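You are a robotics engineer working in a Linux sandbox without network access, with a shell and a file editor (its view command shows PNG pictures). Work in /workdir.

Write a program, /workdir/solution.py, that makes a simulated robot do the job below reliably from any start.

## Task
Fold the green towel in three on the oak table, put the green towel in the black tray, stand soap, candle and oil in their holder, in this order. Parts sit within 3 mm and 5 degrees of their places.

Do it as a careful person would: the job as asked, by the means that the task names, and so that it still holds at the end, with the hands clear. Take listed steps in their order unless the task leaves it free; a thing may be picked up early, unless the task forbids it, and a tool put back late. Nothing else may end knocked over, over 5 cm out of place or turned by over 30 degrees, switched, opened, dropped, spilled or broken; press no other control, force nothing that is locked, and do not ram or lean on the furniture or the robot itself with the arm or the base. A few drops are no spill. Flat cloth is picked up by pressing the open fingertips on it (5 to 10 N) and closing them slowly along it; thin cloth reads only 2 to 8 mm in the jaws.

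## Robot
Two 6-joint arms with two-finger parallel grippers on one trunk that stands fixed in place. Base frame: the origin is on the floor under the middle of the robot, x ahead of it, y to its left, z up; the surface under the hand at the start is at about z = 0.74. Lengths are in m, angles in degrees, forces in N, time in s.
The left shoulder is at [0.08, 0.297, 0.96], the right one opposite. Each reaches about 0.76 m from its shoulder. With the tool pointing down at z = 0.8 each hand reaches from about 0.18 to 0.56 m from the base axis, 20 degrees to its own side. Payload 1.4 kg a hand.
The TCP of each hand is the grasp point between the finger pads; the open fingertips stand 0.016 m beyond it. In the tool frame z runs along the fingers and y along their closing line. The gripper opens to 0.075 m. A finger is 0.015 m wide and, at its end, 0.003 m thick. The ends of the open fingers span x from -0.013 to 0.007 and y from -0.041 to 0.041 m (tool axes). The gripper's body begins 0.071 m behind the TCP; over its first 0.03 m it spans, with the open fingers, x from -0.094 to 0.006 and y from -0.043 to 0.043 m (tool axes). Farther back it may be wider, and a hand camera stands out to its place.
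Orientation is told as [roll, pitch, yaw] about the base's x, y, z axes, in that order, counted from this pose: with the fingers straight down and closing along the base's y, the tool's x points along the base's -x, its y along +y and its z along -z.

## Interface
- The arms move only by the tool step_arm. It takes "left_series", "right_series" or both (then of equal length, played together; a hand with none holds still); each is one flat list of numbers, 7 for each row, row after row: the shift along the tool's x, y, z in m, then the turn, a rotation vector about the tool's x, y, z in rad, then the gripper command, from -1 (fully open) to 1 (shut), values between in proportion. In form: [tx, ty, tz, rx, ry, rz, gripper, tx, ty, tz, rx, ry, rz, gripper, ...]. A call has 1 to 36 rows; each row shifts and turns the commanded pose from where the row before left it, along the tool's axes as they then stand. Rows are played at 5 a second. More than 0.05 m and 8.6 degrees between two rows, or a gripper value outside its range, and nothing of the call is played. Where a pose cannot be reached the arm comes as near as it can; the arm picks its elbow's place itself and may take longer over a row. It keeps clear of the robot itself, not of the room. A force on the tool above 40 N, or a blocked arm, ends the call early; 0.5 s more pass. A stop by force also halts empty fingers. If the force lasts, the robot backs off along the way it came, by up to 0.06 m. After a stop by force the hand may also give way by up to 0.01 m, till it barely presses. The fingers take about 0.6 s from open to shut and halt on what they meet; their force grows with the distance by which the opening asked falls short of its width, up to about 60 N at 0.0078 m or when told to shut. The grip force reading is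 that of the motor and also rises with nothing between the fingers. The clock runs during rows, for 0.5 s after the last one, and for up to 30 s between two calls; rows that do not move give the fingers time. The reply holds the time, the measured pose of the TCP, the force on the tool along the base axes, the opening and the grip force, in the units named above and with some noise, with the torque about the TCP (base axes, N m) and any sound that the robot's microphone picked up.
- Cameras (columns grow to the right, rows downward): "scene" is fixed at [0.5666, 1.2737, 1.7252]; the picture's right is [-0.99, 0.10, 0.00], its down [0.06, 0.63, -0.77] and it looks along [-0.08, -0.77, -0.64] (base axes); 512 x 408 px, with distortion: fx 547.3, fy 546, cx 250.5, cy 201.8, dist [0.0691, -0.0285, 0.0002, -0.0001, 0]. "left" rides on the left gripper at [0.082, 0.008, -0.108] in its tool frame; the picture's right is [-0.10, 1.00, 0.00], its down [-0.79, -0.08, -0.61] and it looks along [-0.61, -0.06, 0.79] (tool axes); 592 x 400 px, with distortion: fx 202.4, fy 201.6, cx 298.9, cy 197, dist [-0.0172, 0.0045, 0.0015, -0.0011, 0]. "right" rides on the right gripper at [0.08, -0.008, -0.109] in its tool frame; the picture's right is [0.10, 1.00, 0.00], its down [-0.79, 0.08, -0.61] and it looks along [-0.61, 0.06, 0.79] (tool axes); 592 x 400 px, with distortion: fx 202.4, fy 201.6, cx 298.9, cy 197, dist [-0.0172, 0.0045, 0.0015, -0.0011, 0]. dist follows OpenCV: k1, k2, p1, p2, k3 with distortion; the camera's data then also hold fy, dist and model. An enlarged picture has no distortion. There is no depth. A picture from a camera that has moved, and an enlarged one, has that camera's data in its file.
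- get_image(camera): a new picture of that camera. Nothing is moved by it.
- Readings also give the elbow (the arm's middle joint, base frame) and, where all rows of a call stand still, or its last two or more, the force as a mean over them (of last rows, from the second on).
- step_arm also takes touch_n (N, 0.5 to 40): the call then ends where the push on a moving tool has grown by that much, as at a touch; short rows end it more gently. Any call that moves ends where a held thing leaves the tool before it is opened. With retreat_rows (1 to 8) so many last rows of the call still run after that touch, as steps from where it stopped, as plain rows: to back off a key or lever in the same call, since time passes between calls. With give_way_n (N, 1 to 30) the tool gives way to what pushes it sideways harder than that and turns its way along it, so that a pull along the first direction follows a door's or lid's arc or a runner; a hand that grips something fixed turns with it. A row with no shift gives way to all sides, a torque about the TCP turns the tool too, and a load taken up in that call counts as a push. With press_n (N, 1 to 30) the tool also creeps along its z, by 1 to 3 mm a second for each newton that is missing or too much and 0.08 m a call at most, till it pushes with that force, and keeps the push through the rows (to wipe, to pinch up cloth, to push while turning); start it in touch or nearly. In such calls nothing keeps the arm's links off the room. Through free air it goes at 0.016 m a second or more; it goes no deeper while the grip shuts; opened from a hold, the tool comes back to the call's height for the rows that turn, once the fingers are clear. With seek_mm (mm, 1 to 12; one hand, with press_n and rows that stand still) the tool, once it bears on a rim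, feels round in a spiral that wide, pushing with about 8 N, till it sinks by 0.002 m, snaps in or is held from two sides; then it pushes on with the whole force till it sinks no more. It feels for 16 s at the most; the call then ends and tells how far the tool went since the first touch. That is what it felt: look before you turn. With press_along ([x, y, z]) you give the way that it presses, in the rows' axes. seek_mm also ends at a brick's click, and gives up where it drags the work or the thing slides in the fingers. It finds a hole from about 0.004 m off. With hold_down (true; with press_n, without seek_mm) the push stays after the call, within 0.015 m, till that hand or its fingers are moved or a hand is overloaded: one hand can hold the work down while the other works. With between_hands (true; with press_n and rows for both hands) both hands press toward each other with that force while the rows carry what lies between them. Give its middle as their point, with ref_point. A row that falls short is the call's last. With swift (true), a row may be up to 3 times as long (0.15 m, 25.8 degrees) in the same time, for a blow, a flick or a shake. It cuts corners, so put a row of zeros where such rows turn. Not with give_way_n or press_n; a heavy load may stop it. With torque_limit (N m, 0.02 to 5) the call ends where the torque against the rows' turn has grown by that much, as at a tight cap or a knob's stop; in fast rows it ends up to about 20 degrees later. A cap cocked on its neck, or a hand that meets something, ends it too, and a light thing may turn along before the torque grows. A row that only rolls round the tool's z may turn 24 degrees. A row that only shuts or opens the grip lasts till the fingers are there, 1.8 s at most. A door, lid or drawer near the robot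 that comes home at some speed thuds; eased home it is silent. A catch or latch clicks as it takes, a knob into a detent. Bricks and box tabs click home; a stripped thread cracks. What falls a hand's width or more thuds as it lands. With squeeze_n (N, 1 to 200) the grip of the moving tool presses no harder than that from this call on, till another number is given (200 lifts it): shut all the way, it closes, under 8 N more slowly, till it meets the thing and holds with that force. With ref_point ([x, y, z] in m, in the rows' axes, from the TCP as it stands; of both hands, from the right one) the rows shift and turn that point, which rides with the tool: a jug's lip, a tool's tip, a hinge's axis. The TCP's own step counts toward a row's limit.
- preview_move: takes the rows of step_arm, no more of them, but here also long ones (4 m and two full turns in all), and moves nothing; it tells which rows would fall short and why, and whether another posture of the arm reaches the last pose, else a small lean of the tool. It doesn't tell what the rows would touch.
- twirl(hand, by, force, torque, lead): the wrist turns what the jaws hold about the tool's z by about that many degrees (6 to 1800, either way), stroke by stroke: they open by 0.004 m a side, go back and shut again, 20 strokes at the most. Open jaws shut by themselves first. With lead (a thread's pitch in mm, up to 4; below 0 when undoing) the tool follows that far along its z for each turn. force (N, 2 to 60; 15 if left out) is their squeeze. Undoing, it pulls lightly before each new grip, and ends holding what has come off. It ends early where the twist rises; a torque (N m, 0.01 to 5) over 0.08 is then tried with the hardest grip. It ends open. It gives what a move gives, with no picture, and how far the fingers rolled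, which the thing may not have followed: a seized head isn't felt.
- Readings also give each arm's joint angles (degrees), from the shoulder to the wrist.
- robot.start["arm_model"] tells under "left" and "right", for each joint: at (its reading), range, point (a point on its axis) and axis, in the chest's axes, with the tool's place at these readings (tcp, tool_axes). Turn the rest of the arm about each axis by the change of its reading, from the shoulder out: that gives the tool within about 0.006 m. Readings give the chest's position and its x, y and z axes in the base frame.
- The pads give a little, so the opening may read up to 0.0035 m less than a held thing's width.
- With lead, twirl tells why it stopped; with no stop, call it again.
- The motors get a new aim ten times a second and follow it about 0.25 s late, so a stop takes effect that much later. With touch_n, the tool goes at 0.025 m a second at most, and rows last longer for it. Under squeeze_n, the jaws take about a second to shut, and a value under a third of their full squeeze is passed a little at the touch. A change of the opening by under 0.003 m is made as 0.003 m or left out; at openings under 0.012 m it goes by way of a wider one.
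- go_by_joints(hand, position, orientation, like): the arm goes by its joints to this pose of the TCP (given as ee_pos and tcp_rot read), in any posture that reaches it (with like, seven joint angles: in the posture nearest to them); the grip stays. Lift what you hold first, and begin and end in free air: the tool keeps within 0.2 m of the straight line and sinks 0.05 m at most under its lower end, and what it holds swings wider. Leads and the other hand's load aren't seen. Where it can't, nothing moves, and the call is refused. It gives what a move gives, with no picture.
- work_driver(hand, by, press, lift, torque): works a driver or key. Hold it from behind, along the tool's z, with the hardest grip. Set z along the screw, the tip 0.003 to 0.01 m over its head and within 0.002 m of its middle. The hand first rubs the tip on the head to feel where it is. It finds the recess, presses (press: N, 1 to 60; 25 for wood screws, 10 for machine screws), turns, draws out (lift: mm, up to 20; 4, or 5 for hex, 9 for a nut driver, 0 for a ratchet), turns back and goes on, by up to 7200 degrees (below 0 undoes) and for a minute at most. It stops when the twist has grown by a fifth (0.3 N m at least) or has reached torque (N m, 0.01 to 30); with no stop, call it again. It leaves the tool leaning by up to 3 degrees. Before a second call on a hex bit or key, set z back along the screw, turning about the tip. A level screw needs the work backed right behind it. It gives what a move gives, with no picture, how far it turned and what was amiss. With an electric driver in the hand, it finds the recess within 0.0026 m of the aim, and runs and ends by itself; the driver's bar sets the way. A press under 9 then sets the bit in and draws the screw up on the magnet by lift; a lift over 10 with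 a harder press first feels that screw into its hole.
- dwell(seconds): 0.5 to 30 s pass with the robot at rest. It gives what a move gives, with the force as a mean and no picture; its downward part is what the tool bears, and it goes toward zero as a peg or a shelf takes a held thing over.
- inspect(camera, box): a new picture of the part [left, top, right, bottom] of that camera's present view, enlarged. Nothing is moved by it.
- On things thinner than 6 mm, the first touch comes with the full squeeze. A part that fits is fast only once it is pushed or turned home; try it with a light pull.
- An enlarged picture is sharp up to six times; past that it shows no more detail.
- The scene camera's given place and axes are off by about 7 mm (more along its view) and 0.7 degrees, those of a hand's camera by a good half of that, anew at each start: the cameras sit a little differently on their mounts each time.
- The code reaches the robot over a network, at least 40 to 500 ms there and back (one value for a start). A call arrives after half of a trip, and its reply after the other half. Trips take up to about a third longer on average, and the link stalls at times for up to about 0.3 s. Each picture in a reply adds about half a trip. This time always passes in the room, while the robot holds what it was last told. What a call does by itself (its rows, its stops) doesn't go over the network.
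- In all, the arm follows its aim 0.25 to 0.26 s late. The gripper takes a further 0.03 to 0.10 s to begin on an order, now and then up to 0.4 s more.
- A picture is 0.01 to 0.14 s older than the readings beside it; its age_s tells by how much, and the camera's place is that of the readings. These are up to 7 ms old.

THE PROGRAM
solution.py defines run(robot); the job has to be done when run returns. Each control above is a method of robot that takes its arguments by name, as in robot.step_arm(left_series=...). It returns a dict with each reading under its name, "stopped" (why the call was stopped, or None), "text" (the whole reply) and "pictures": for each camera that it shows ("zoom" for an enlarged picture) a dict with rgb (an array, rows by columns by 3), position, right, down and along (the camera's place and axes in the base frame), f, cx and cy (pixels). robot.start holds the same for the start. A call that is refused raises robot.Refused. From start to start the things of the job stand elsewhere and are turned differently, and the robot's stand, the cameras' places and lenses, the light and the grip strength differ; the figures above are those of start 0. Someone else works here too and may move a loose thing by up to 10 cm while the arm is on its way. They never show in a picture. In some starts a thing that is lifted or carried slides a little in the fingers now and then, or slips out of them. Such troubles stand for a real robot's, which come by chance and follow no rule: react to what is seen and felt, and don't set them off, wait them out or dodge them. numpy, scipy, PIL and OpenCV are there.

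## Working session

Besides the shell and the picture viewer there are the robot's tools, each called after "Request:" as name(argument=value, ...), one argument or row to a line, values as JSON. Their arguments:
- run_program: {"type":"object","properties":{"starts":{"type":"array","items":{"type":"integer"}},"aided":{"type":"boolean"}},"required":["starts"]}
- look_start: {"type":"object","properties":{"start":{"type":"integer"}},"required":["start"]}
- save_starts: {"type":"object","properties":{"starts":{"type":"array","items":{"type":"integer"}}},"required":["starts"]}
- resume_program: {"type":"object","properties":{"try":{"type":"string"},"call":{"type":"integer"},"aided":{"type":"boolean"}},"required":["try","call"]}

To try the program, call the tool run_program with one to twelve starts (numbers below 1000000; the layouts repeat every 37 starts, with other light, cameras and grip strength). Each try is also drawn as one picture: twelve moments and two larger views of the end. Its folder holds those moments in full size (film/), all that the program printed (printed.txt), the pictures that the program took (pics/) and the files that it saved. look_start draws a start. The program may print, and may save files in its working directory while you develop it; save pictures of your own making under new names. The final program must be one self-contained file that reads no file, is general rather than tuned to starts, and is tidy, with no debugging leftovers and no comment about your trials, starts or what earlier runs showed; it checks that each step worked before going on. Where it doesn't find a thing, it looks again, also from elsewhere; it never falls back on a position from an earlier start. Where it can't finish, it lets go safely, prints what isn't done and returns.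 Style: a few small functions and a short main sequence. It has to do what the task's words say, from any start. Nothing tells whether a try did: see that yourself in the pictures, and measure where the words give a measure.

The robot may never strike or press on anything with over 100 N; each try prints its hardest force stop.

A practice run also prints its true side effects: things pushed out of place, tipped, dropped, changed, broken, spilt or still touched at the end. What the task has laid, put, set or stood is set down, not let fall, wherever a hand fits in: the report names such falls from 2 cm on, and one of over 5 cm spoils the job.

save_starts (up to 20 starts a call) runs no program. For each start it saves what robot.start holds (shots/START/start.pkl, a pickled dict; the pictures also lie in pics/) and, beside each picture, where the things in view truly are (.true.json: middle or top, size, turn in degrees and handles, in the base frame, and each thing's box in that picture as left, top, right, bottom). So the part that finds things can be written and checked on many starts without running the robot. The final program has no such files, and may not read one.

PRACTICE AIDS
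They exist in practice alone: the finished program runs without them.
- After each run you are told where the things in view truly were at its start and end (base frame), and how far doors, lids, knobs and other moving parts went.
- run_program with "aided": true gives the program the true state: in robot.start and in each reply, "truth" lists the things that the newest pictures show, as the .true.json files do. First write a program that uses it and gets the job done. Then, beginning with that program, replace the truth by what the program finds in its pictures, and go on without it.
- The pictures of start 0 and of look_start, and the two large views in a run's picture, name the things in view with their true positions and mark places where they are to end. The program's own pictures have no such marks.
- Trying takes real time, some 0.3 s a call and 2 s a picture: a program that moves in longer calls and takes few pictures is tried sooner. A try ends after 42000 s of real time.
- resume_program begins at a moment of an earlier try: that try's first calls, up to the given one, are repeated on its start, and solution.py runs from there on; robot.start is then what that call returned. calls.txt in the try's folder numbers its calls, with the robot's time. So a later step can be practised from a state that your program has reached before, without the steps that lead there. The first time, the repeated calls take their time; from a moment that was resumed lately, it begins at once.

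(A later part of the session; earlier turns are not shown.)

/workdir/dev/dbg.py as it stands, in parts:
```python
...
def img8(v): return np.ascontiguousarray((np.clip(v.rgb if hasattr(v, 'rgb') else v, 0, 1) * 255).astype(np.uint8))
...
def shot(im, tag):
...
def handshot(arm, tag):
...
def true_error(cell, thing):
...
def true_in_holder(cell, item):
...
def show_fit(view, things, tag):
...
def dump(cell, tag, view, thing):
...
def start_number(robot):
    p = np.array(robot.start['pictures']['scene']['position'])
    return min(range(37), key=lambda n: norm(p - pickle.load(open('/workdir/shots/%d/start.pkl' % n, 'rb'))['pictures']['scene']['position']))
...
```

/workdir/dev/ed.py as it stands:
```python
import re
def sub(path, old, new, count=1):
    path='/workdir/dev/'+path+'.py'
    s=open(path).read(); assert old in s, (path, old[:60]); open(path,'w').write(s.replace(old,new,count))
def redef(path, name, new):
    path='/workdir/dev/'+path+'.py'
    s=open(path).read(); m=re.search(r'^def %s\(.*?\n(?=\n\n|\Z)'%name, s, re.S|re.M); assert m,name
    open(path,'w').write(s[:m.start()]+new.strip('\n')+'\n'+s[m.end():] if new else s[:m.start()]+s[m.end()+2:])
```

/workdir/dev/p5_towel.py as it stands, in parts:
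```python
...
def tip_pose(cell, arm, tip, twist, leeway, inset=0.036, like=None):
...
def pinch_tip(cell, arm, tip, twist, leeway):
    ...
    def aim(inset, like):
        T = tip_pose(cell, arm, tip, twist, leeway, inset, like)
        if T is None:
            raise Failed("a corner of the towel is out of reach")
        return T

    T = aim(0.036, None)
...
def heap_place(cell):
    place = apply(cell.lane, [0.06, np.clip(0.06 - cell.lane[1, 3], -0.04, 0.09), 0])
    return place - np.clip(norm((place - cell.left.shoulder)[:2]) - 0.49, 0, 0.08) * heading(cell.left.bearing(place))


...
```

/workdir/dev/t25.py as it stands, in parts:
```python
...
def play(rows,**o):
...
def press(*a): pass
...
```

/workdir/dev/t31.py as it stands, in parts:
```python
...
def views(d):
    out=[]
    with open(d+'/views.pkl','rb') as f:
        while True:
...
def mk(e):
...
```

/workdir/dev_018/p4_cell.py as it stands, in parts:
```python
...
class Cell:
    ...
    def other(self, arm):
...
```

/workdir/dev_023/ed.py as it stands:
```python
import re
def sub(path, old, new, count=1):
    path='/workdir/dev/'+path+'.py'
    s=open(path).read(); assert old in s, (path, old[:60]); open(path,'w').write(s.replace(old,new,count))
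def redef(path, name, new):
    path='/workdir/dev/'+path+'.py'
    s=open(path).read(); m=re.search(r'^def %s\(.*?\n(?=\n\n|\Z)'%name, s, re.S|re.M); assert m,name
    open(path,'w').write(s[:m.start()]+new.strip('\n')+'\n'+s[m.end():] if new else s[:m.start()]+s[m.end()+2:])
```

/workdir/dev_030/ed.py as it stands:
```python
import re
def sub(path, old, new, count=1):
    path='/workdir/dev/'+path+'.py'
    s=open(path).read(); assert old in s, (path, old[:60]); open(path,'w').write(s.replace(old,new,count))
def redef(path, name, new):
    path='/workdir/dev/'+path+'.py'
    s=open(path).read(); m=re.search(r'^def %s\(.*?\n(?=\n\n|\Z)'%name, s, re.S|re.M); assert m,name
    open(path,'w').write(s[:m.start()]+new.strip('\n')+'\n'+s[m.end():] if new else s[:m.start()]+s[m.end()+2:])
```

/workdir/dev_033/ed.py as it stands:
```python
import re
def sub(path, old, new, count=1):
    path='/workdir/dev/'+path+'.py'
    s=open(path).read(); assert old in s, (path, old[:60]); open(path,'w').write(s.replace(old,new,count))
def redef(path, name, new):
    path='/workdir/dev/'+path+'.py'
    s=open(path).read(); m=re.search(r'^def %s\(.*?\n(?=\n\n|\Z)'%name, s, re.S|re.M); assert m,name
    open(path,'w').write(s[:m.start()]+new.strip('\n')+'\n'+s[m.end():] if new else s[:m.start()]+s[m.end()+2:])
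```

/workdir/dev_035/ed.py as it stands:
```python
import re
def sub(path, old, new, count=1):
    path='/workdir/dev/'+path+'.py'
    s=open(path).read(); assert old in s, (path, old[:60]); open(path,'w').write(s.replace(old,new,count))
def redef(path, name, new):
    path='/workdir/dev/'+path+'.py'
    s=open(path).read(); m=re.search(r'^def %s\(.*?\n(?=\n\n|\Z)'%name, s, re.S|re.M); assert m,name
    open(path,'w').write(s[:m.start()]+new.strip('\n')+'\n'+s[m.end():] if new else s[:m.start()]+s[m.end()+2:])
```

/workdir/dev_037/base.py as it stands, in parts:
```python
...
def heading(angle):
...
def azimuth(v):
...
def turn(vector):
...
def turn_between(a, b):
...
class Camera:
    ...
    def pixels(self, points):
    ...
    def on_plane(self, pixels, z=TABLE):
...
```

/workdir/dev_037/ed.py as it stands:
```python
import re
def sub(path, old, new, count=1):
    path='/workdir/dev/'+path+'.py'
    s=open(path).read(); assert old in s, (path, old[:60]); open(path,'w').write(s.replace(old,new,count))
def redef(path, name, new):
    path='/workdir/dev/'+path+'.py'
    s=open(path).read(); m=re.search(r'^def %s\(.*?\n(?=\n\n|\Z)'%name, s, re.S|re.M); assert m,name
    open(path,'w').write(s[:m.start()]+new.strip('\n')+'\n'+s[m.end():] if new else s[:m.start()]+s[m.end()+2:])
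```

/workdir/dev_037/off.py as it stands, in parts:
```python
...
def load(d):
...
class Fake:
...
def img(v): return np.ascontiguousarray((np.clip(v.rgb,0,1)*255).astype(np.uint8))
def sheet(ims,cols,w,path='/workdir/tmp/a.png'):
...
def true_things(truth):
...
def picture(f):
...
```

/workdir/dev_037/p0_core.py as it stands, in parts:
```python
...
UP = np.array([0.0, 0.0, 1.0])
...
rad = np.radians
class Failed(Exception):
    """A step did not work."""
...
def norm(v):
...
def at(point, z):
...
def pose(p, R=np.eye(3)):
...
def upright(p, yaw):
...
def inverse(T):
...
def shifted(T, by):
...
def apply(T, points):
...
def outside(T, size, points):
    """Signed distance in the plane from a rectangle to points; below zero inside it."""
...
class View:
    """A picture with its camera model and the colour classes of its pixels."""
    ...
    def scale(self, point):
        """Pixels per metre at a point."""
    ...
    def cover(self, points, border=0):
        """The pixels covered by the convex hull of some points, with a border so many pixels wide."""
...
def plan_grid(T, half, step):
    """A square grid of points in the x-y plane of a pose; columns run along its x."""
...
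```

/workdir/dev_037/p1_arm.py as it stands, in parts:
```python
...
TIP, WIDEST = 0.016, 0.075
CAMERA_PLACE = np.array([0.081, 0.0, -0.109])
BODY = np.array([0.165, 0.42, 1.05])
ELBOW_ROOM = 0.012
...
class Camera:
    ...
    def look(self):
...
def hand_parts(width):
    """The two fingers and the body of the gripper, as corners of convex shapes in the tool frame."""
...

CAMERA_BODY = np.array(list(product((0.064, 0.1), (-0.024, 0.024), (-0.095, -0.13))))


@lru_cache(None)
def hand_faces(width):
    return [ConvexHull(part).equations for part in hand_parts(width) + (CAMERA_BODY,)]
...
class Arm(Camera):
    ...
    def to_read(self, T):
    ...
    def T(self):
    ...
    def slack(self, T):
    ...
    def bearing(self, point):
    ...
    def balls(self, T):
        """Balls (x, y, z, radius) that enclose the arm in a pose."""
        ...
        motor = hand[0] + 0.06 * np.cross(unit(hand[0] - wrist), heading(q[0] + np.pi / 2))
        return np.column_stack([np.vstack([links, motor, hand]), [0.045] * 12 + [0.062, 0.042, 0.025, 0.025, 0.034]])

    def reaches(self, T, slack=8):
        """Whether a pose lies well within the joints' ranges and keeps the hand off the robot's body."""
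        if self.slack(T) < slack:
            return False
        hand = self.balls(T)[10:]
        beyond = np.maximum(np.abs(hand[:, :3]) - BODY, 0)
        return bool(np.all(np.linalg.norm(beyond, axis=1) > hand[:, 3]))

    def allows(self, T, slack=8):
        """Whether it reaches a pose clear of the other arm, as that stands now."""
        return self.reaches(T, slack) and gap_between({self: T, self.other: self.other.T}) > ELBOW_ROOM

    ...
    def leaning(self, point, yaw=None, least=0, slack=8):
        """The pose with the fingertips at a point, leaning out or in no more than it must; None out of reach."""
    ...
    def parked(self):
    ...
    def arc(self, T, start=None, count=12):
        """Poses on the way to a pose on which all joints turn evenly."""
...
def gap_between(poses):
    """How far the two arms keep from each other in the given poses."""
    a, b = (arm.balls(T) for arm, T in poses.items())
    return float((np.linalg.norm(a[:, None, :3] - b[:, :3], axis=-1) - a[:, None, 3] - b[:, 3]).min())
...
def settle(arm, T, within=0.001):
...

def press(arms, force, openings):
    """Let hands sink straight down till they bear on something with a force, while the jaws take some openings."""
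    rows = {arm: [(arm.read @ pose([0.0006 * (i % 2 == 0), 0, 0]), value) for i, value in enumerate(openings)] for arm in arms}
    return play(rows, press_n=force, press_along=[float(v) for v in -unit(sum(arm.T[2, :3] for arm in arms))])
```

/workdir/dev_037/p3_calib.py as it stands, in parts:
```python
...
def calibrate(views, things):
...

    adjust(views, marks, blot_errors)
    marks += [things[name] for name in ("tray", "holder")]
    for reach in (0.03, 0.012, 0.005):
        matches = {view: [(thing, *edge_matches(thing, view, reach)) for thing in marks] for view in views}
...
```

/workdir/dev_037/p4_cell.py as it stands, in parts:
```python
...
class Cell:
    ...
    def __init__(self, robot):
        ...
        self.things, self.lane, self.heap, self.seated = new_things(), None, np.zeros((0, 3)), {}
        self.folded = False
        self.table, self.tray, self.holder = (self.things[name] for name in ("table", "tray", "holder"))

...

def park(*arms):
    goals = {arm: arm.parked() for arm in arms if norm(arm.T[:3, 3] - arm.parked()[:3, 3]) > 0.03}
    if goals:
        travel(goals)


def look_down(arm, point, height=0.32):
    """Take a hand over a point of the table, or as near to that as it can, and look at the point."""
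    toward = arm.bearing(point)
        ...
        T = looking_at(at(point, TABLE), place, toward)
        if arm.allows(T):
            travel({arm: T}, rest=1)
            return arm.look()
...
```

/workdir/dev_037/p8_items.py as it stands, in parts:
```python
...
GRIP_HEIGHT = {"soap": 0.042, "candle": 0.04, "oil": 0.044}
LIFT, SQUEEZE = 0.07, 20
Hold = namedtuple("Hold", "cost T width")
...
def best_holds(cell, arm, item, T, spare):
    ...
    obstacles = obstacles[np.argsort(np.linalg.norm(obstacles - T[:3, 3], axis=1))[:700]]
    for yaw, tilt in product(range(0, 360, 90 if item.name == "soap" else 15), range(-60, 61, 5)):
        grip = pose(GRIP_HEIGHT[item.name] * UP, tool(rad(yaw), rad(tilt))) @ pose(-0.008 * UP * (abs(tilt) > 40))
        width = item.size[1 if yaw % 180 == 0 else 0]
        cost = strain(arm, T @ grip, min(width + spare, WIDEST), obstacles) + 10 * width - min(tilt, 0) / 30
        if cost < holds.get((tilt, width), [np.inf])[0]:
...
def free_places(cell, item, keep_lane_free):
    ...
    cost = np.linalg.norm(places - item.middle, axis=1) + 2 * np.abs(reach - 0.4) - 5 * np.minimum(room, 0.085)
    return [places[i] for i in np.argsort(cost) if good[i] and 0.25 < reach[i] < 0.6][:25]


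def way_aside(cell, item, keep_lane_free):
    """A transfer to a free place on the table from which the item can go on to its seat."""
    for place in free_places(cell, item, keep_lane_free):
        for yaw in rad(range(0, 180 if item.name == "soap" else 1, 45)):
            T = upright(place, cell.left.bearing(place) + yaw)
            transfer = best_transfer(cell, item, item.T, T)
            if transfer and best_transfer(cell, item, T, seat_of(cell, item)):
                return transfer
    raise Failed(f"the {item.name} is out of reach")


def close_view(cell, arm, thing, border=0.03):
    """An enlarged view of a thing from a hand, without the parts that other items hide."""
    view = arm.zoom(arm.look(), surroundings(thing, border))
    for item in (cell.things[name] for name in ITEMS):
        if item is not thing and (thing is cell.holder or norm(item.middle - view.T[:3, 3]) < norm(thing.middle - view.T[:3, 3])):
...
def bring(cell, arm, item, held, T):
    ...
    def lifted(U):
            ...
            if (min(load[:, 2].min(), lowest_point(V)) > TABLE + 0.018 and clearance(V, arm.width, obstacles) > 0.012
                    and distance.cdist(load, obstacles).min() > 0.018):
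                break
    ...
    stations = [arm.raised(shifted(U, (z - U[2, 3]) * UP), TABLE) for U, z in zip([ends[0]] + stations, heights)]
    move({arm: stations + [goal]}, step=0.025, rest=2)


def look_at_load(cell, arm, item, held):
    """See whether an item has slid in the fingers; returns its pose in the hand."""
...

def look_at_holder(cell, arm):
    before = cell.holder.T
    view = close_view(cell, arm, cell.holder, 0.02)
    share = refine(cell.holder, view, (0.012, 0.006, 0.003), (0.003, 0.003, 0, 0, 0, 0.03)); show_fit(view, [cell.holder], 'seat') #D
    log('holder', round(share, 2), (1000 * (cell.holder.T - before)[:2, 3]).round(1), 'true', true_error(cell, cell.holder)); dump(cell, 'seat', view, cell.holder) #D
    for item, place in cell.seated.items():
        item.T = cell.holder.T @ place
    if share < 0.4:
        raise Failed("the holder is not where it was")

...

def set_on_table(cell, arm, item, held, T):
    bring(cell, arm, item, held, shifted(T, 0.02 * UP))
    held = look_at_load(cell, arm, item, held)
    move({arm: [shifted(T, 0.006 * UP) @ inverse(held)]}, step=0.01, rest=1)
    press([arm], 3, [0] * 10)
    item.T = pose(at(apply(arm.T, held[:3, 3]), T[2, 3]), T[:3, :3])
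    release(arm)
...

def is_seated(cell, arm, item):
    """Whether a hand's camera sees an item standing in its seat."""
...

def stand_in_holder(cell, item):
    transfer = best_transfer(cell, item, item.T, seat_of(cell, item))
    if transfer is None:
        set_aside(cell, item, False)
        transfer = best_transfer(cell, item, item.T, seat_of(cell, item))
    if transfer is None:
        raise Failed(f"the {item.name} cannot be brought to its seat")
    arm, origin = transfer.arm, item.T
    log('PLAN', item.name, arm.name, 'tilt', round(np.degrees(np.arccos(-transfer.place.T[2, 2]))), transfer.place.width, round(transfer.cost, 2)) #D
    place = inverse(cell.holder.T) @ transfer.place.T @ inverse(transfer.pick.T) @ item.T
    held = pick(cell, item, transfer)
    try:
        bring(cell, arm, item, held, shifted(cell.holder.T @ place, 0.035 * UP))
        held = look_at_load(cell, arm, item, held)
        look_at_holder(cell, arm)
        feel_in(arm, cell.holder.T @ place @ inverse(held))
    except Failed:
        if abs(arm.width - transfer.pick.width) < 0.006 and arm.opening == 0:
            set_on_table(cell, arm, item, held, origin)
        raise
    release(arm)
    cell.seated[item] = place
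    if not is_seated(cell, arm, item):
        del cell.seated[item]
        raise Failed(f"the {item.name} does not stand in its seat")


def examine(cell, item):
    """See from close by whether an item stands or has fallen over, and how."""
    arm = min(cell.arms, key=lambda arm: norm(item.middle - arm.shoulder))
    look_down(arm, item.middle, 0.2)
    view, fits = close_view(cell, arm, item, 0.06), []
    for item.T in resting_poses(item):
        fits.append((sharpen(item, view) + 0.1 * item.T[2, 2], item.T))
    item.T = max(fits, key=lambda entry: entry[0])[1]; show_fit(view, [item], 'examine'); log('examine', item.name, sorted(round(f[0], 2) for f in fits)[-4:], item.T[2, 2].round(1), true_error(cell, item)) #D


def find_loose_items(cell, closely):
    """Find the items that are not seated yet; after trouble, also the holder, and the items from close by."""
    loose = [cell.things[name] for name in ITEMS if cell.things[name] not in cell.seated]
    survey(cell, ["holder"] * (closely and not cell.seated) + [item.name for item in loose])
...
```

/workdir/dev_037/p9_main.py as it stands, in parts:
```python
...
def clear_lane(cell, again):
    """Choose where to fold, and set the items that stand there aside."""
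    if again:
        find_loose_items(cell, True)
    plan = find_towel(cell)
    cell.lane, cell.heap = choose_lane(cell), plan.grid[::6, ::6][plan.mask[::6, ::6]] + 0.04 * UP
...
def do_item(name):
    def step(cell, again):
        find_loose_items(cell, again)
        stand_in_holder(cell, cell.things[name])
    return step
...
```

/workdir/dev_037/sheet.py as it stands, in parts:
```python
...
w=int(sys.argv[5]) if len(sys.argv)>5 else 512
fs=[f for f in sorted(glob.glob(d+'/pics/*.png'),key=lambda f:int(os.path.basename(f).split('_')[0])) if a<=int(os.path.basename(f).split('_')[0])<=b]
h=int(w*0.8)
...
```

```bash
cd /workdir/dev && python - <<'E'
from ed import *
sub('p1_arm','BODY = np.array([0.165, 0.42, 1.05])','DECK, POSTS = np.array([0.17, 0.44, 0.872]), np.array([[0.06, 0.3], [0.0, 0.0], [0.06, -0.3]])')
sub('p1_arm','''(-0.095, -0.13))))
''','''(-0.095, -0.13))))
ENVELOPE = np.vstack([list(product(np.linspace(*xs, 4), np.linspace(-half, half, 5), zs)) for xs, half, zs in (
    ((-0.011, 0.005), 0.039, [TIP]), ((-0.018, 0.008), 0.046, [-0.012]), ((-0.088, 0.01), 0.062, [-0.047, -0.079]),
    ((0.065, 0.096), 0.008, [-0.112, -0.135]), ((-0.061, -0.027), 0.017, [-0.13, -0.16, -0.19]))])
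''')
sub('p1_arm','[0.045] * 12 + [0.062, 0.042, 0.025, 0.025, 0.034]','[0.045] * 8 + [0.052, 0.055, 0.045, 0.045, 0.062, 0.042, 0.025, 0.025, 0.034]')
sub('p1_arm','''        if self.slack(T) < slack:
            return False
        hand = self.balls(T)[10:]
        beyond = np.maximum(np.abs(hand[:, :3]) - BODY, 0)
        return bool(np.all(np.linalg.norm(beyond, axis=1) > hand[:, 3]))
''','''        if self.slack(T) < slack:
            return False
        hand = apply(self.to_read(T), ENVELOPE)
        return (np.abs(hand) > DECK).any(1).all() and distance.cdist(hand[:, :2], POSTS).min() > 0.07
''')
sub('p1_arm','a, b = (arm.balls(T) for arm, T in poses.items())','a, b = (arm.balls(arm.to_read(T)) for arm, T in poses.items())')
sub('p1_arm','''    def allows(self, T, slack=8):
        """Whether it reaches a pose clear of the other arm, as that stands now."""
        return self.reaches(T, slack) and gap_between({self: T, self.other: self.other.T}) > ELBOW_ROOM''','''    def allows(self, T, slack=8, room=ELBOW_ROOM):
        """Whether it reaches a pose clear of the other arm, as that stands now."""
        return self.reaches(T, slack) and gap_between({self: T, self.other: self.other.T}) > room''')
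sub('p4_cell','        if arm.allows(T):\n','        if arm.allows(T) and all(arm.allows(U, -20, 0.035) for U in arm.arc(T)[-5:]):\n')
sub('p3_calib','''    adjust(views, marks, blot_errors)
    marks += [things[name] for name in ("tray", "holder")]
''','''    flat = {things[name]: views[0].pixels(things[name].T[:3, 3]) for name in ("tray", "holder")}
    adjust(views, marks, blot_errors)
    for thing, pixel in flat.items():
        thing.T = pose(views[0].on_plane(pixel), thing.T[:3, :3])
        marks.append(thing)
''')
E
cat > t32.py <<'E'
exec(open('/workdir/dev/off.py').read())
log=lambda *a:None
def truth_of(s): return [t for f in glob.glob('/workdir/shots/%d/pics/*.true.json'%s) for t in (lambda j:j if isinstance(j,list) else j['things'])(json.load(open(f)))]
def cell_of(s):
    cell=Cell(Fake(pickle.load(open('/workdir/shots/%d/start.pkl'%s,'rb'))))
    for k,t in true_things(truth_of(s)).items(): cell.things[k].T=t.T
    return cell
if __name__=='__main__':
  for s in range(37):
    cell=cell_of(s);H=cell.holder.T;out=[]
    near=min(cell.arms,key=lambda a:norm(H[:3,3]-a.shoulder))
    for pull in (0,0.04):
        cell.holder.T=shifted(H,-pull*heading(near.bearing(H[:3,3])))
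        for n in ITEMS: cell.things[n].T=pose([2,2,2])
        r=[]
        for n in ITEMS:
            it=cell.things[n];it.T=seat_of(cell,it)
            c=[(h.cost,a.name[0],np.degrees(np.arccos(-h.T[2,2])),k[1]) for a in cell.arms for k,h in best_holds(cell,a,it,it.T,0.012).items()]
            b=min(c,default=(9,'-',99,0));r.append('%s%2.0f%s/%.1f'%(b[1],b[2],'w' if b[3]==0.06 else '',b[0]))
        out.append(' '.join(r))
        if max(int(x[1:3]) for x in r)<40: break
    if len(out)>1 or 'w' in out[0]: print(s,round(norm((H[:3,3]-near.shoulder)[:2]),2),' | '.join(out))
E
time python t32.py
```

```text
1 0.53 l30w/1.1 l20/1.1 l15/0.6
3 0.55 l25/1.0 l45/1.6 l25/0.8 | l20/0.8 l30/1.4 l15/0.6
4 0.59 l45/1.1 l50/2.2 l30/1.2 | l25/1.0 l45/1.7 l25/0.9
5 0.62 r50/1.8 r45/1.8 r50/2.5 | r45/1.1 r30/1.1 r40/1.9
8 0.71 -99/9.0 -99/9.0 -99/9.0 | l60/2.4 -99/9.0 l60/2.4
9 0.68 -99/9.0 l50/2.2 -99/9.0 | l55/1.9 l45/1.8 l55/2.8
11 0.5 l25w/0.9 l10/0.9 l 0/0.6
16 0.56 l30/1.0 l25/1.3 l40/1.8 | l20/0.8 l25/1.0 l30/1.4
18 0.6 l45/1.1 r45/1.9 l45/1.6 | r20w/1.1 r35/1.8 r35/1.4
21 0.58 l45/1.2 l55/2.6 l30/1.5 | l25/0.9 l45/1.9 l25/0.9
22 0.52 l45/1.2 l15/0.9 l25/1.2 | l20/0.9 l10/0.8 l15/0.8
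25 0.63 l55w/2.4 l45/1.8 l45/1.9 | l45w/1.5 l45/1.6 l30/1.3
30 0.57 l45w/1.5 l25/1.0 l30/1.6 | l30w/1.2 l15/0.9 l25/1.2
32 0.68 -99/9.0 l50/2.0 -99/9.0 | -99/9.0 l45/1.8 l60/3.0
33 0.62 l60w/3.0 l35/1.8 l45/2.5 | l55/2.1 l30/1.1 l40/1.8
real	0m29.044s
user	0m28.994s
sys	0m0.132s
```

```bash
cd /workdir/dev && cat > t33.py <<'E'
__name__='x';exec(open('/workdir/dev/t32.py').read())
for s in (8,9,32,33,25,21,5,4):
    cell=cell_of(s);H=cell.holder.T;out=[]
    near=min(cell.arms,key=lambda a:norm(H[:3,3]-a.shoulder))
    for rot in (-22,0,22):
        cell.holder.T=shifted(H,-0.042*heading(near.bearing(H[:3,3])))@upright(0,rad(rot))
        for n in ITEMS: cell.things[n].T=pose([2,2,2])
        r=[]
        for n in ITEMS:
            it=cell.things[n];it.T=seat_of(cell,it)
            c=[(h.cost,a.name[0],np.degrees(np.arccos(-h.T[2,2])),k[1]) for a in cell.arms for k,h in best_holds(cell,a,it,it.T,0.012).items()]
            b=min(c,default=(9,'-',99,0));r.append('%s%2.0f%s/%.1f'%(b[1],b[2],'w' if b[3]==0.06 else '',b[0]))
        out.append(' '.join(r))
    print(s,H[:2,3],' | '.join(out))
cell=cell_of(8);print(cell.tray.T[:2,3],np.degrees(azimuth(cell.tray.T[:3,0])),cell.table.T[:2,3],[cell.things[n].T[:2,3] for n in ITEMS],[t['centre'] for t in truth_of(8) if 'towel' in t['name']][0]);l=choose_lane(cell);print(l[:2,3],np.degrees(azimuth(l[:3,0])))
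E
python t33.py
```

```text
8 [0.771 0.251] l55w/2.0 -99/9.0 -99/9.0 | l60/2.4 -99/9.0 l60/2.4 | l55/1.9 -99/9.0 l50/1.8
9 [0.738 0.379] -99/9.0 l45/1.8 l50/2.9 | l55/1.9 l45/1.8 l55/2.7 | l45/1.4 l45/2.0 l55/2.8
32 [0.737 0.377] l60w/2.5 l45/1.9 l50/2.2 | l60w/3.1 l45/1.8 l60/2.9 | l60/2.3 l45/1.8 l50/2.8
33 [0.681 0.246] l45w/1.5 l30/1.1 l35/1.9 | l45w/1.9 l25/1.1 l40/1.8 | l45/1.2 l30/1.1 l40/1.8
25 [0.65  0.079] l45w/1.8 l40/1.6 l30/0.9 | l45w/1.5 l45/1.6 l30/1.3 | l45w/1.5 l45/1.8 l30/1.6
21 [0.589 0.544] l25/0.9 l35/1.8 l25/1.1 | l25/0.9 l45/1.9 l25/0.9 | l25/0.9 l40/1.6 l20/0.8
5 [ 0.618 -0.02 ] l45/1.1 r25/1.1 r40/1.8 | r45/1.1 r30/1.1 r40/1.8 | r45/1.1 r30/1.4 r45/2.0
4 [0.61  0.078] l25/0.9 l45/1.9 l25/0.9 | l25/0.9 l45/1.6 l25/0.8 | l30/1.0 l35/1.5 l20/0.7
[ 0.209 -0.346] -26.999999999999993 [ 0.534 -0.152] [array([0.642, 0.251]), array([0.506, 0.114]), array([0.453, 0.194])] [0.514, -0.101, 0.768]
[ 0.37 -0.09] 0.0
```

```bash
cd /workdir/dev && cat > t34.py <<'E'
__name__='x';exec(open('/workdir/dev/t31.py').read())
for d in sorted(glob.glob('/workdir/runs/03[478]_start*')):
    if not glob.glob(d+'/views.pkl'): continue
    out=[]
    for e in views(d):
        if e['tag']=='held':
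            v,th=mk(e);it=th[e['name']];held=inverse(v.hand)@it.T;fits=[]
            for slid,pitch in product((0,0.01,0.02),(0,-20,20)):
                it.T=T0=shifted(v.hand@pose(0,turn([0,rad(pitch),0]))@held,-slid*UP)
                sh=refine(it,v,(0.006,0.003),(0,0,0.004,0,0,0));fits.append((sh-0.05*(slid>0)-0.1*(pitch!=0),sh,1000*(slid-(it.T-T0)[2,3]),pitch))
            b=max(fits);out.append('%s %.1f/%.0f%s'%(it.name[0],b[1],b[2],'' if b==fits[0] else '!p%d(%.1f)'%(b[3],fits[0][1])))
        if e['tag']=='placed':
            v,th=mk(e);it=th[e['name']];T0=it.T
            v.hidden|=v.cover(apply(T0,np.minimum(it.shape,[1,1,0.014])),0.005*v.scale(it.middle))
            sh=refine(it,v,(0.012,0.006,0.003),(0.004,0.004,0,0,0,0.05));out.append('[%.1f %.0f]'%(sh,1000*norm((it.T-T0)[:3,3])))
    print(d[14:].replace('_start','s'),*out)
E
python t34.py
```

```text
037s0 o 0.6/-1 s 1.0/0 [1.0 0] c 1.0/-0 [1.0 1] o 0.9/-5 [0.6 1]
037s4 c 1.0/1 s 1.0/0 [1.0 5] s 0.5/-3!p-20(0.2) [0.8 3] s 0.5/3 [0.9 5] c 1.0/0 [0.8 9] o 0.8/0 [0.7 4] o 0.6/5!p-20(0.5) [0.2 8]
038s1 c 1.0/-1 s 1.0/-1 [1.0 4] c 1.0/-0 [0.9 3] o 0.8/20!p0(0.7) [0.8 1]
038s11 s 0.5/2 o 0.6/1 s 1.0/2 [0.5 6]
038s14 o 0.7/-3 s 1.0/-0 c 1.0/-1 s 1.0/1 [1.0 2] c 0.7/-0 [1.0 4] o 0.8/-0 [0.9 1]
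038s18 o 0.5/0 c 1.0/0 s 1.0/-1 [1.0 4] c 0.7/3!p0(0.5) [1.0 2] o 0.8/-4 [0.7 1]
038s2 o 0.5/-5!p-20(0.3) s 1.0/1 [1.0 0] c 1.0/22 c 1.0/-1 c 1.0/-1 c 1.0/6 c 1.0/6 c 1.0/0 c 1.0/0 o 0.6/5 o 0.6/-0 o 0.7/15!p-20(0.5) o 0.7/2 o 0.5/1 o 0.6/1 o 0.5/1 o 0.6/1
038s20 c 1.0/-1 s 1.0/1 [1.0 1] c 1.0/0 [1.0 1] o 0.9/-3 [0.8 1]
038s21 s 1.0/0 s 1.0/-1 [1.0 2] c 1.0/7 [1.0 2] o 0.9/-2 [0.8 2]
038s22 c 1.0/-2 o 0.8/-1 s 1.0/1 [1.0 1] c 1.0/-0 [1.0 3] o 0.8/-4 [0.9 1]
038s5 c 1.0/1 o 0.7/2 s 1.0/0 [1.0 4] c 1.0/0 [0.7 5] o 0.7/3!p-20(0.5) [0.7 5]
038s6 o 0.7/-1 s 1.0/-1 [1.0 2] c 1.0/-2 [1.0 3] o 0.9/-1 [0.8 1]
038s9 c 1.0/-0 [0.8 6]
```

```bash
cd /workdir/dev && cat > t34.py <<'E'
__name__='x';exec(open('/workdir/dev/t31.py').read())
d='/workdir/runs/038_start2/';V=[e for e in views(d) if e['tag']=='held']
P={f:json.load(open(f[:-4]+'.json')) for f in sorted(glob.glob(d+'pics/*_left.png'))}
def whole(e):
    f=min(P,key=lambda f:norm(np.array(P[f]['position'])-e['T'][:3,3])+1e-9*0)
    return f
calls=sorted(glob.glob(d+'pics/*.png'));Z=[f for f in calls if 'zoom' in f]
W=[]
for e in V:
    f=min(Z,key=lambda f:(lambda a:9e9 if a.shape!=e['rgb'].shape else np.abs(a[::8,::8,0].astype(int)-e['rgb'][::8,::8,0]).mean())(np.asarray(Image.open(f).convert('RGB'))))
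    z=View(picture(f));v=View(picture(calls[calls.index(f)-1]));v.T=e['T']@inverse(z.stated)@v.stated;v.hand=e['hand']
    it=new_things()[e['name']];it.T=e['things'][e['name']]
    v.hidden=np.any([v.cover(apply(v.hand,p),v.f[0]/60) for p in hand_parts(it.size[1])],0);W.append((v,it))
def edges(v):
    im=np.log(cv2.merge(v.smooth)+0.05)
    return np.minimum(np.linalg.norm(np.gradient(im,axis=(0,1)),axis=(0,3)),0.12)
def shift(a,b,it):
    where=a.cover(it.points,2)&~a.hidden;A,B=edges(a),edges(b)
    sc={s:np.corrcoef(A[where],np.roll(B,s,(0,1))[where])[0,1] for s in product(range(-8,9),range(-3,4))}
    s=max(sc,key=sc.get);return s,round(sc[s],2),round(sc[0,0],2)
ims=[]
for (a,it),(b,jt) in zip(W,W[1:]):
    if it.name==jt.name: print(it.name,shift(a,b,it),round(np.degrees(norm(turn_between(a.hand,b.hand)))))
sheet([np.vstack([img(v)[130:290,240:330],np.dstack([edges(v)[130:290,240:330]*2000]*3).astype(np.uint8)]) for v,_ in W[2:]],15,100)
E
python t34.py
```

```text
candle ((-6, 0), np.float64(0.04), np.float64(-0.03)) 15
candle ((-1, 0), np.float64(0.82), np.float64(0.79)) 18
candle ((7, 0), np.float64(0.7), np.float64(0.11)) 119
candle ((5, 0), np.float64(0.68), np.float64(0.14)) 133
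candle ((-8, 3), np.float64(0.24), np.float64(0.06)) 134
candle ((0, 0), np.float64(0.8), np.float64(0.8)) 124
oil ((0, 0), np.float64(0.91), np.float64(0.91)) 1
oil ((-5, 1), np.float64(0.79), np.float64(0.51)) 1
oil ((2, 0), np.float64(0.86), np.float64(0.72)) 3
oil ((-3, 1), np.float64(0.86), np.float64(0.65)) 3
oil ((0, 0), np.float64(0.91), np.float64(0.91)) 5
oil ((1, -1), np.float64(0.8), np.float64(0.73)) 5
oil ((0, 0), np.float64(0.91), np.float64(0.91)) 1
```

View /workdir/tmp/a.png

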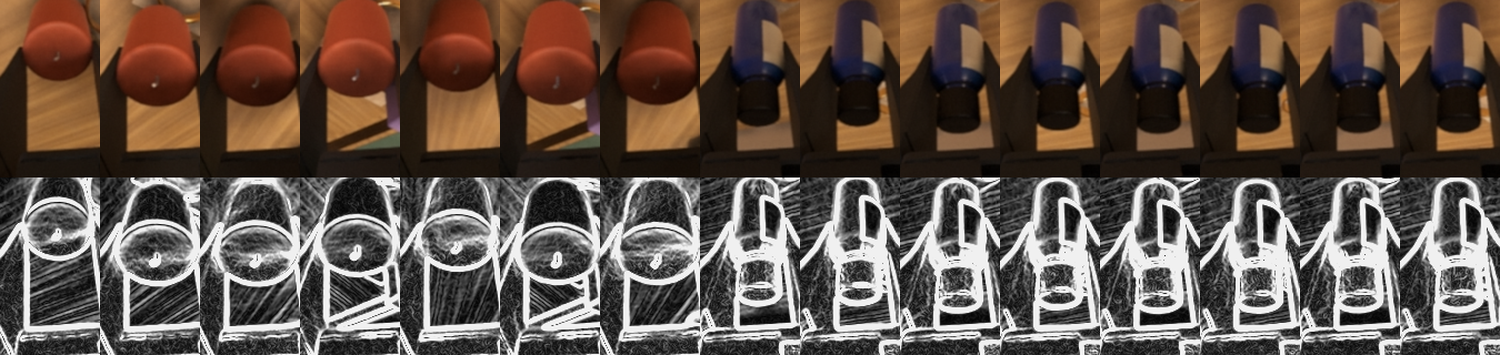

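```bash
cd /workdir/dev && python - <<'E'
from ed import *
m='p8_items'
sub(m,'LIFT, SQUEEZE = 0.07, 20','LIFT, SQUEEZE = 0.07, 30')
sub(m,'range(-60, 61, 5)','range(-60, 66, 5)')
sub(m,'+ 10 * width - min(tilt, 0) / 30','+ 0.7 * (width > 0.05) - min(tilt, 0) / 30')
sub(m,'if good[i] and 0.25 < reach[i] < 0.6][:25]','if good[i] and 0.2 < reach[i] < 0.6][:25]')
redef(m,'way_aside','''def way_aside(cell, item, keep_lane_free):
    """A transfer to a free place on the table, if possible one from which the item can go on to its seat."""
    transfers = []
    for place, yaw in product(free_places(cell, item, keep_lane_free), rad(range(0, 180 if item.name == "soap" else 1, 45))):
        T = upright(place, cell.left.bearing(place) + yaw)
        transfer = best_transfer(cell, item, item.T, T)
        if transfer and best_transfer(cell, item, T, seat_of(cell, item)):
            return transfer
        transfers += [transfer] if transfer else []
        if keep_lane_free and len(transfers) > 11:
            break
    if not transfers or not keep_lane_free:
        raise Failed(f"the {item.name} is out of reach")
    return transfers[0]
''')
redef(m,'pick','''def grasp(arm, T, width):
    """Go down to a hold and close the jaws on something of a known width."""
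    move({arm: [shifted(T, rise * UP) for rise in (0.035, 0.005)]}, step=0.02)
    settle(arm, T, 0.0015)
    if norm((arm.T - T)[:3, 3]) > 0.007:
        raise Failed("the hand does not get down to its hold")
    play({arm: [(arm.read, 0)] * 3}, squeeze_n=SQUEEZE)
    if abs(arm.width - width) > 0.006:
        raise Failed("the fingers close on something else or on nothing")


def pick(cell, item, transfer):
    """Look at an item from just above its hold, and take it; returns its pose in the hand."""
    arm, hold, before = transfer.arm, transfer.pick, item.T
    grip, arm.opening = inverse(before) @ hold.T, WIDEST
    park(arm.other)
    travel({arm: shifted(hold.T, LIFT * UP)}, rest=2)
    view = close_view(cell, arm, item)
    share = sharpen(item, view)
    show_fit(view, [item], 'pick'); log('pick', round(share, 2), (1000 * (item.T - before)[:2, 3]).round(1)); dump(cell, 'pick', view, item) #D
    if share < 0.45 or norm((item.T - before)[:3, 3]) > 0.015:
        raise Failed(f"the {item.name} is not where it was")
    if item.name != "soap" and item.T[2, 2] > 0.5:
        item.T = pose(item.T[:3, 3], before[:3, :3])
    arm.opening = min(hold.width + 0.025, WIDEST)
    grasp(arm, item.T @ grip, hold.width)
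    held = inverse(arm.T) @ item.T
    return shifted(held, [0, -apply(held, GRIP_HEIGHT[item.name] * UP)[1], 0])
''')
sub(m,'''                    and distance.cdist(load, obstacles).min() > 0.018):''','''                    and distance.cdist(load * [1, 1, 0.6], obstacles * [1, 1, 0.6]).min() > 0.018):''')
redef(m,'look_at_load','''def has_slid(item, held, before, after):
    """Whether the edges of a held item have shifted between two views from the hand that holds it."""
    where = before.cover(apply(before.hand @ held, item.shape), 2) & ~before.hidden
    old, new = (np.minimum(np.linalg.norm(np.gradient(np.log(cv2.merge(view.smooth) + 0.05), axis=(0, 1)), axis=(0, 3)), 0.12)
                for view in (before, after))
    likeness, shift = max((np.corrcoef(old[where], np.roll(new, rows, 0)[where])[0, 1], rows) for rows in range(-12, 13))
    log('load', round(likeness, 2), shift); shot(np.hstack([img8(v)[100:320, 220:380] for v in (before, after)]), 'held') #D
    return likeness < 0.3 or abs(shift) > 2
''')
redef(m,'look_at_holder','''def look_at_holder(cell, arm):
    before = cell.holder.T
    view = close_view(cell, arm, cell.holder, 0.02)
    share = refine(cell.holder, view, (0.014, 0.007, 0.004, 0.002), (0.004, 0.004, 0.002, 0, 0, 0.03))
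    show_fit(view, [cell.holder], 'seat'); log('holder', round(share, 2), (1000 * (cell.holder.T - before)[:3, 3]).round(1), 'true', true_error(cell, cell.holder)); dump(cell, 'seat', view, cell.holder) #D
    if share < 0.4 + 15 * norm((cell.holder.T - before)[:2, 3]):
        cell.holder.T = before
        raise Failed("the holder is not where it was")
''')
redef(m,'feel_in','''def likeliest_offset(misses):
    """Where the seat most likely is, given the offsets at which an item has landed on its rim."""
    spots = plan_grid(pose(0), 0.008, 0.0005).reshape(-1, 3)
    chance = np.exp(-(spots ** 2).sum(1) / 0.004 ** 2)
    for miss in misses:
        chance *= 1 - 0.9 * np.exp(-((spots - at(miss, 0)) ** 2).sum(1) / 0.0016 ** 2)
    return spots[np.argmax(chance)]


def tap(arm, T):
    """Press a held item down toward a pose, with a wiggle if it catches halfway; returns where it ends, from that pose."""
    press([arm], 4, [0] * 15)
    if 0.003 < (arm.T - T)[2, 3] < 0.007:
        press([arm], 6, [0] * 12, wiggle=0.002)
        log('wiggled') #D
    return (arm.T - T)[:3, 3]


def feel_in(cell, arm, item, T):
    """Lower a held item into a pose; where it lands on the rim, lift it and try a little to the side."""
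    aim, drift, ends = np.zeros(3), np.zeros(3), []
    for _ in range(20):
        settle(arm, shifted(T, at(aim - drift, 0.019)), 0.0007)
        above = (arm.T - T)[:3, 3]
        ends.append(tap(arm, T))
        if len(ends) > 2: arm.look() #D
        log('tap', (1000 * above).round(1), (1000 * ends[-1]).round(1), true_in_holder(cell, item)[1:] if len(ends) > 2 else '') #D
        floor = max(0.0035, max(end[2] for end in ends) - 0.0085)
        if ends[-1][2] < floor:
            return
        aim = next((end for end in ends[-3:] if end[2] < floor), likeliest_offset(ends))
        drift += (ends[-1] - above - drift) / min(len(ends) + 0.3, 3)
        move({arm: [shifted(arm.T, 0.016 * UP)]}, step=0.01)
    raise Failed("the item does not go into its seat")
''')
redef(m,'set_on_table','''def set_on_table(cell, arm, item, held, T):
    bring(cell, arm, item, held, shifted(T, 0.02 * UP))
    press([arm], 3, [0] * 22)
    item.T = pose(at(apply(arm.T, held[:3, 3]), T[2, 3]), T[:3, :3])
    release(arm)
''')
redef(m,'is_seated','''def is_seated(cell, arm, item, seat):
    """Whether a hand's camera sees the part of an item that stands out of its seat."""
    item.T = seat
    view = close_view(cell, arm, item)
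    view.hidden |= view.cover(apply(seat, np.minimum(item.shape, [1, 1, 0.014])), 0.005 * view.scale(item.middle))
    share = refine(item, view, (0.012, 0.006, 0.003), (0.004, 0.004, 0, 0, 0, 0.05))
    show_fit(view, [item], 'placed') #D
    off, item.T = norm((item.T - seat)[:3, 3]), seat
    log('SEATED', round(share, 2), round(1000 * off, 1), true_in_holder(cell, item)); dump(cell, 'placed', view, item) #D
    return share > (0.35 if item.name == "oil" else 0.55) and off < 0.009
''')
redef(m,'stand_in_holder','''def stand_in_holder(cell, item):
    """Take an item to its seat, by way of a new grip where one alone does not do."""
    transfer = best_transfer(cell, item, item.T, seat_of(cell, item))
    if transfer is None:
        set_aside(cell, item, False)
        transfer = best_transfer(cell, item, item.T, seat_of(cell, item))
    if transfer is None:
        raise Failed(f"the {item.name} cannot be brought to its seat")
    arm, origin = transfer.arm, item.T
    log('PLAN', item.name, arm.name, 'tilt', round(np.degrees(np.arccos(-transfer.place.T[2, 2]))), transfer.place.width, round(transfer.cost, 2)) #D
    place = inverse(cell.holder.T) @ transfer.place.T @ inverse(transfer.pick.T) @ item.T
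    held, first_view = pick(cell, item, transfer), arm.look()
    try:
        bring(cell, arm, item, held, shifted(cell.holder.T @ place, 0.04 * UP))
        if has_slid(item, held, first_view, arm.look()):
            held = held @ pose(-0.012 * UP)
            raise Failed(f"the {item.name} has slid in the fingers")
        look_at_holder(cell, arm)
        feel_in(cell, arm, item, cell.holder.T @ place @ inverse(held))
    except Failed:
        if abs(arm.width - transfer.pick.width) < 0.006:
            set_on_table(cell, arm, item, held, origin)
        raise
    release(arm)
    if not is_seated(cell, arm, item, cell.holder.T @ place):
        raise Failed(f"the {item.name} does not stand in its seat")
    cell.seated[item] = place


def seating_strain(cell, T):
    """How awkward the worst seat is to fill, with the holder in some pose."""
    poses, costs = {thing: thing.T for thing in cell.things.values()}, []
    cell.holder.T = T
    for item in cell.items:
        item.T = seat_of(cell, item)
        costs.append(min([hold.cost for arm in cell.arms for hold in best_holds(cell, arm, item, item.T, 0.012).values()] + [9]))
    for thing, thing.T in poses.items():
        pass
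    return norm(np.square(costs)) ** 0.5


def draw_holder_near(cell):
    """Where its seats are at the very end of the reach, take the holder by a ring and slide it a little nearer."""
    holder = cell.holder
    arm = min(cell.arms, key=lambda arm: norm(holder.middle - arm.shoulder))
    log('STRAIN', round(seating_strain(cell, holder.T), 2)) #D
    if seating_strain(cell, holder.T) < 2.8 or norm((holder.T - cell.holder_home)[:3, 3]) > 0.02:
        return
    nearer = shifted(cell.holder_home, -0.041 * heading(arm.bearing(holder.middle)))
    goal = min((nearer @ upright(0, yaw) for yaw in rad((0, 20, -20))), key=lambda T: seating_strain(cell, T))
    name = min(RING_WIDTH, key=lambda name: norm(apply(holder.T, [*SEATS[name], 0]) - arm.shoulder))
    T = arm.leaning(apply(holder.T, [*SEATS[name], PLATE + 0.008]), slack=10)
    if T is None or any(outside(goal, HOLDER_SIZE, item.middle) < 0.035 for item in cell.items):
        return
    grip, arm.opening = inverse(holder.T) @ T, RING_WIDTH[name] + 0.012
    travel({arm: shifted(T, 0.05 * UP)}, rest=2)
    look_at_holder(cell, arm)
    grasp(arm, holder.T @ grip, RING_WIDTH[name])
    handshot(arm, 'ring') #D
    move({arm: [pose(at(goal[:3, 3], holder.T[2, 3]), goal[:3, :3]) @ grip]}, step=0.008, rest=2)
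    release(arm)
    survey(cell, ["holder"])
    log('DRAWN', (holder.T - goal)[:2, 3], np.degrees(turn_between(goal, holder.T))[2], round(seating_strain(cell, holder.T), 2)) #D
''')
sub(m,'''    for thing, thing.T in poses.items():
        pass
''','''    for thing in poses:
        thing.T = poses[thing]
''')
sub(m,'LIFT, SQUEEZE =','RING_WIDTH = {"candle": 0.053, "oil": 0.04}\nLIFT, SQUEEZE =')
sub(m,'''    move({arm: stations + [goal]}, step=0.025, rest=2)
''','''    move({arm: stations + [goal]}, step=0.025, rest=2)
    item.T = arm.T @ held
''')
redef(m,'find_loose_items','''def find_items(cell, closely):
    """Find the holder and the items that are not in it yet; after trouble, look at those from close by."""
    loose = [item for item in cell.items if item not in cell.seated]
    survey(cell, ["holder"] + [item.name for item in loose])
    log('SURVEY', true_error(cell, cell.holder)) #D
    for item, place in cell.seated.items():
        item.T = cell.holder.T @ place
    for item in loose if closely else ():
        examine(cell, item)
''')
sub(m,'for item in (cell.things[name] for name in ITEMS):','for item in cell.items:')
sub('p4_cell','        self.folded = False\n','        self.folded, self.holder_home = False, None\n        self.items = [self.things[name] for name in ITEMS]\n')
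sub('p1_arm','def press(arms, force, openings):','def press(arms, force, openings, wiggle=0.0):')
sub('p1_arm','''    rows = {arm: [(arm.read @ pose([0.0006 * (i % 2 == 0), 0, 0]), value) for i, value in enumerate(openings)] for arm in arms}''','''    rows = {arm: [(shifted(arm.read, wiggle * (i < 9) * heading(1.4 * i)) @ pose([0.0006 * (i % 2 == 0), 0, 0]), value)
                  for i, value in enumerate(openings)] for arm in arms}''')
redef('p4_cell','park','''def park(*arms):
    """Take arms out of the way, first apart if they stand close together."""
    if len(arms) == 2 and gap_between({arm: arm.T for arm in arms}) < 0.03:
        move({arm: [shifted(arm.T, [0, 0.035 * arm.side, 0.005])] for arm in arms})
    goals = {arm: arm.parked() for arm in arms if norm(arm.T[:3, 3] - arm.parked()[:3, 3]) > 0.03}
    if goals:
        travel(goals)
''')
sub('p5_towel','''        T = tip_pose(cell, arm, tip, twist, leeway, inset, like)
        if T is None:
            raise Failed("a corner of the towel is out of reach")
        return T
''','''        for more in (0, 15, 30, 45):
            T = tip_pose(cell, arm, tip, twist, leeway + more, inset, like)
            if T is not None:
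                return T
        raise Failed("a corner of the towel is out of reach")
''')
sub('p5_towel','- 0.49, 0, 0.08)','- 0.46, 0, 0.09)')
sub('p9_main','''    if again:
        find_loose_items(cell, True)
''','''    if again:
        find_items(cell, True)
''')
sub('p9_main','        find_loose_items(cell, again)\n','        find_items(cell, again)\n        if not cell.seated:\n            draw_holder_near(cell)\n')
E
grep -n "^END\|^SLIDE\|^LANE\|^P l" ../runs/038_start{5,14}/log.txt | cut -d/ -f3- | cut -c1-90; grep -A4 "^ASIDE" ../runs/038_start14/log.txt | head -0; grep -B1 "'press_n': 3" ../runs/038_start{14,20}/log.txt | cut -c20-90
```

```text
038_start5/log.txt:35:LANE [ 0.3  -0.26] 0
038_start5/log.txt:66:SLIDE right [ 0.387 -0.399] [ 0.324 -0.113] 0.027
038_start5/log.txt:78:END [ 0.38 -0.14] -117 0.27 [-6 14  1]
038_start5/log.txt:84:P l 0 5.5 t 32 w -60 l:c1@18 r:c2@28
038_start5/log.txt:140:END 11.8 left
038_start14/log.txt:35:LANE [ 0.31 -0.22] 0
038_start14/log.txt:86:SLIDE right [ 0.453 -0.471] [ 0.347 -0.097] 0.034
038_start14/log.txt:98:END [ 0.31 -0.06] -102 0.31 [-4 -2 -4]
038_start14/log.txt:103:P l 0 1.6 t 0 w -45 l:c0@47 r:c2@33
038_start14/log.txt:109:P l 1 6.2 t 0 w -45 l:c0@35 r:c2@33
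038_start14/log.txt:168:END 10.7 left
/log.txt-  #74 t=135/241 L3 [0.285 0.112 0.805] w31.8 F[-1  1  1]    
/log.txt:  #75 t=138/245 L10 [0.284 0.111 0.794] w31.8 F[0 1 5] {'press

/log.txt-  #90 t=159/282 L2 [0.486 0.155 0.79 ] w17.8 F[-2  1  0]    
/log.txt:  #91 t=161/287 L10 [0.487 0.155 0.782] w17.8 F[-2  1  5] {'pr

/log.txt-  #105 t=183/324 L3 [0.604 0.115 0.791] w45.1 F[0 1 0]    
/log.txt:  #106 t=185/329 L10 [0.606 0.116 0.782] w45.1 F[-5  2  6] {'p

/log.txt-  #72 t=156/284 L3 [0.433 0.326 0.785] w45.1 F[-3 -1 -1]    
/log.txt:  #73 t=159/288 L10 [0.433 0.326 0.779] w45.1 F[-1  0  5] {'pr
```

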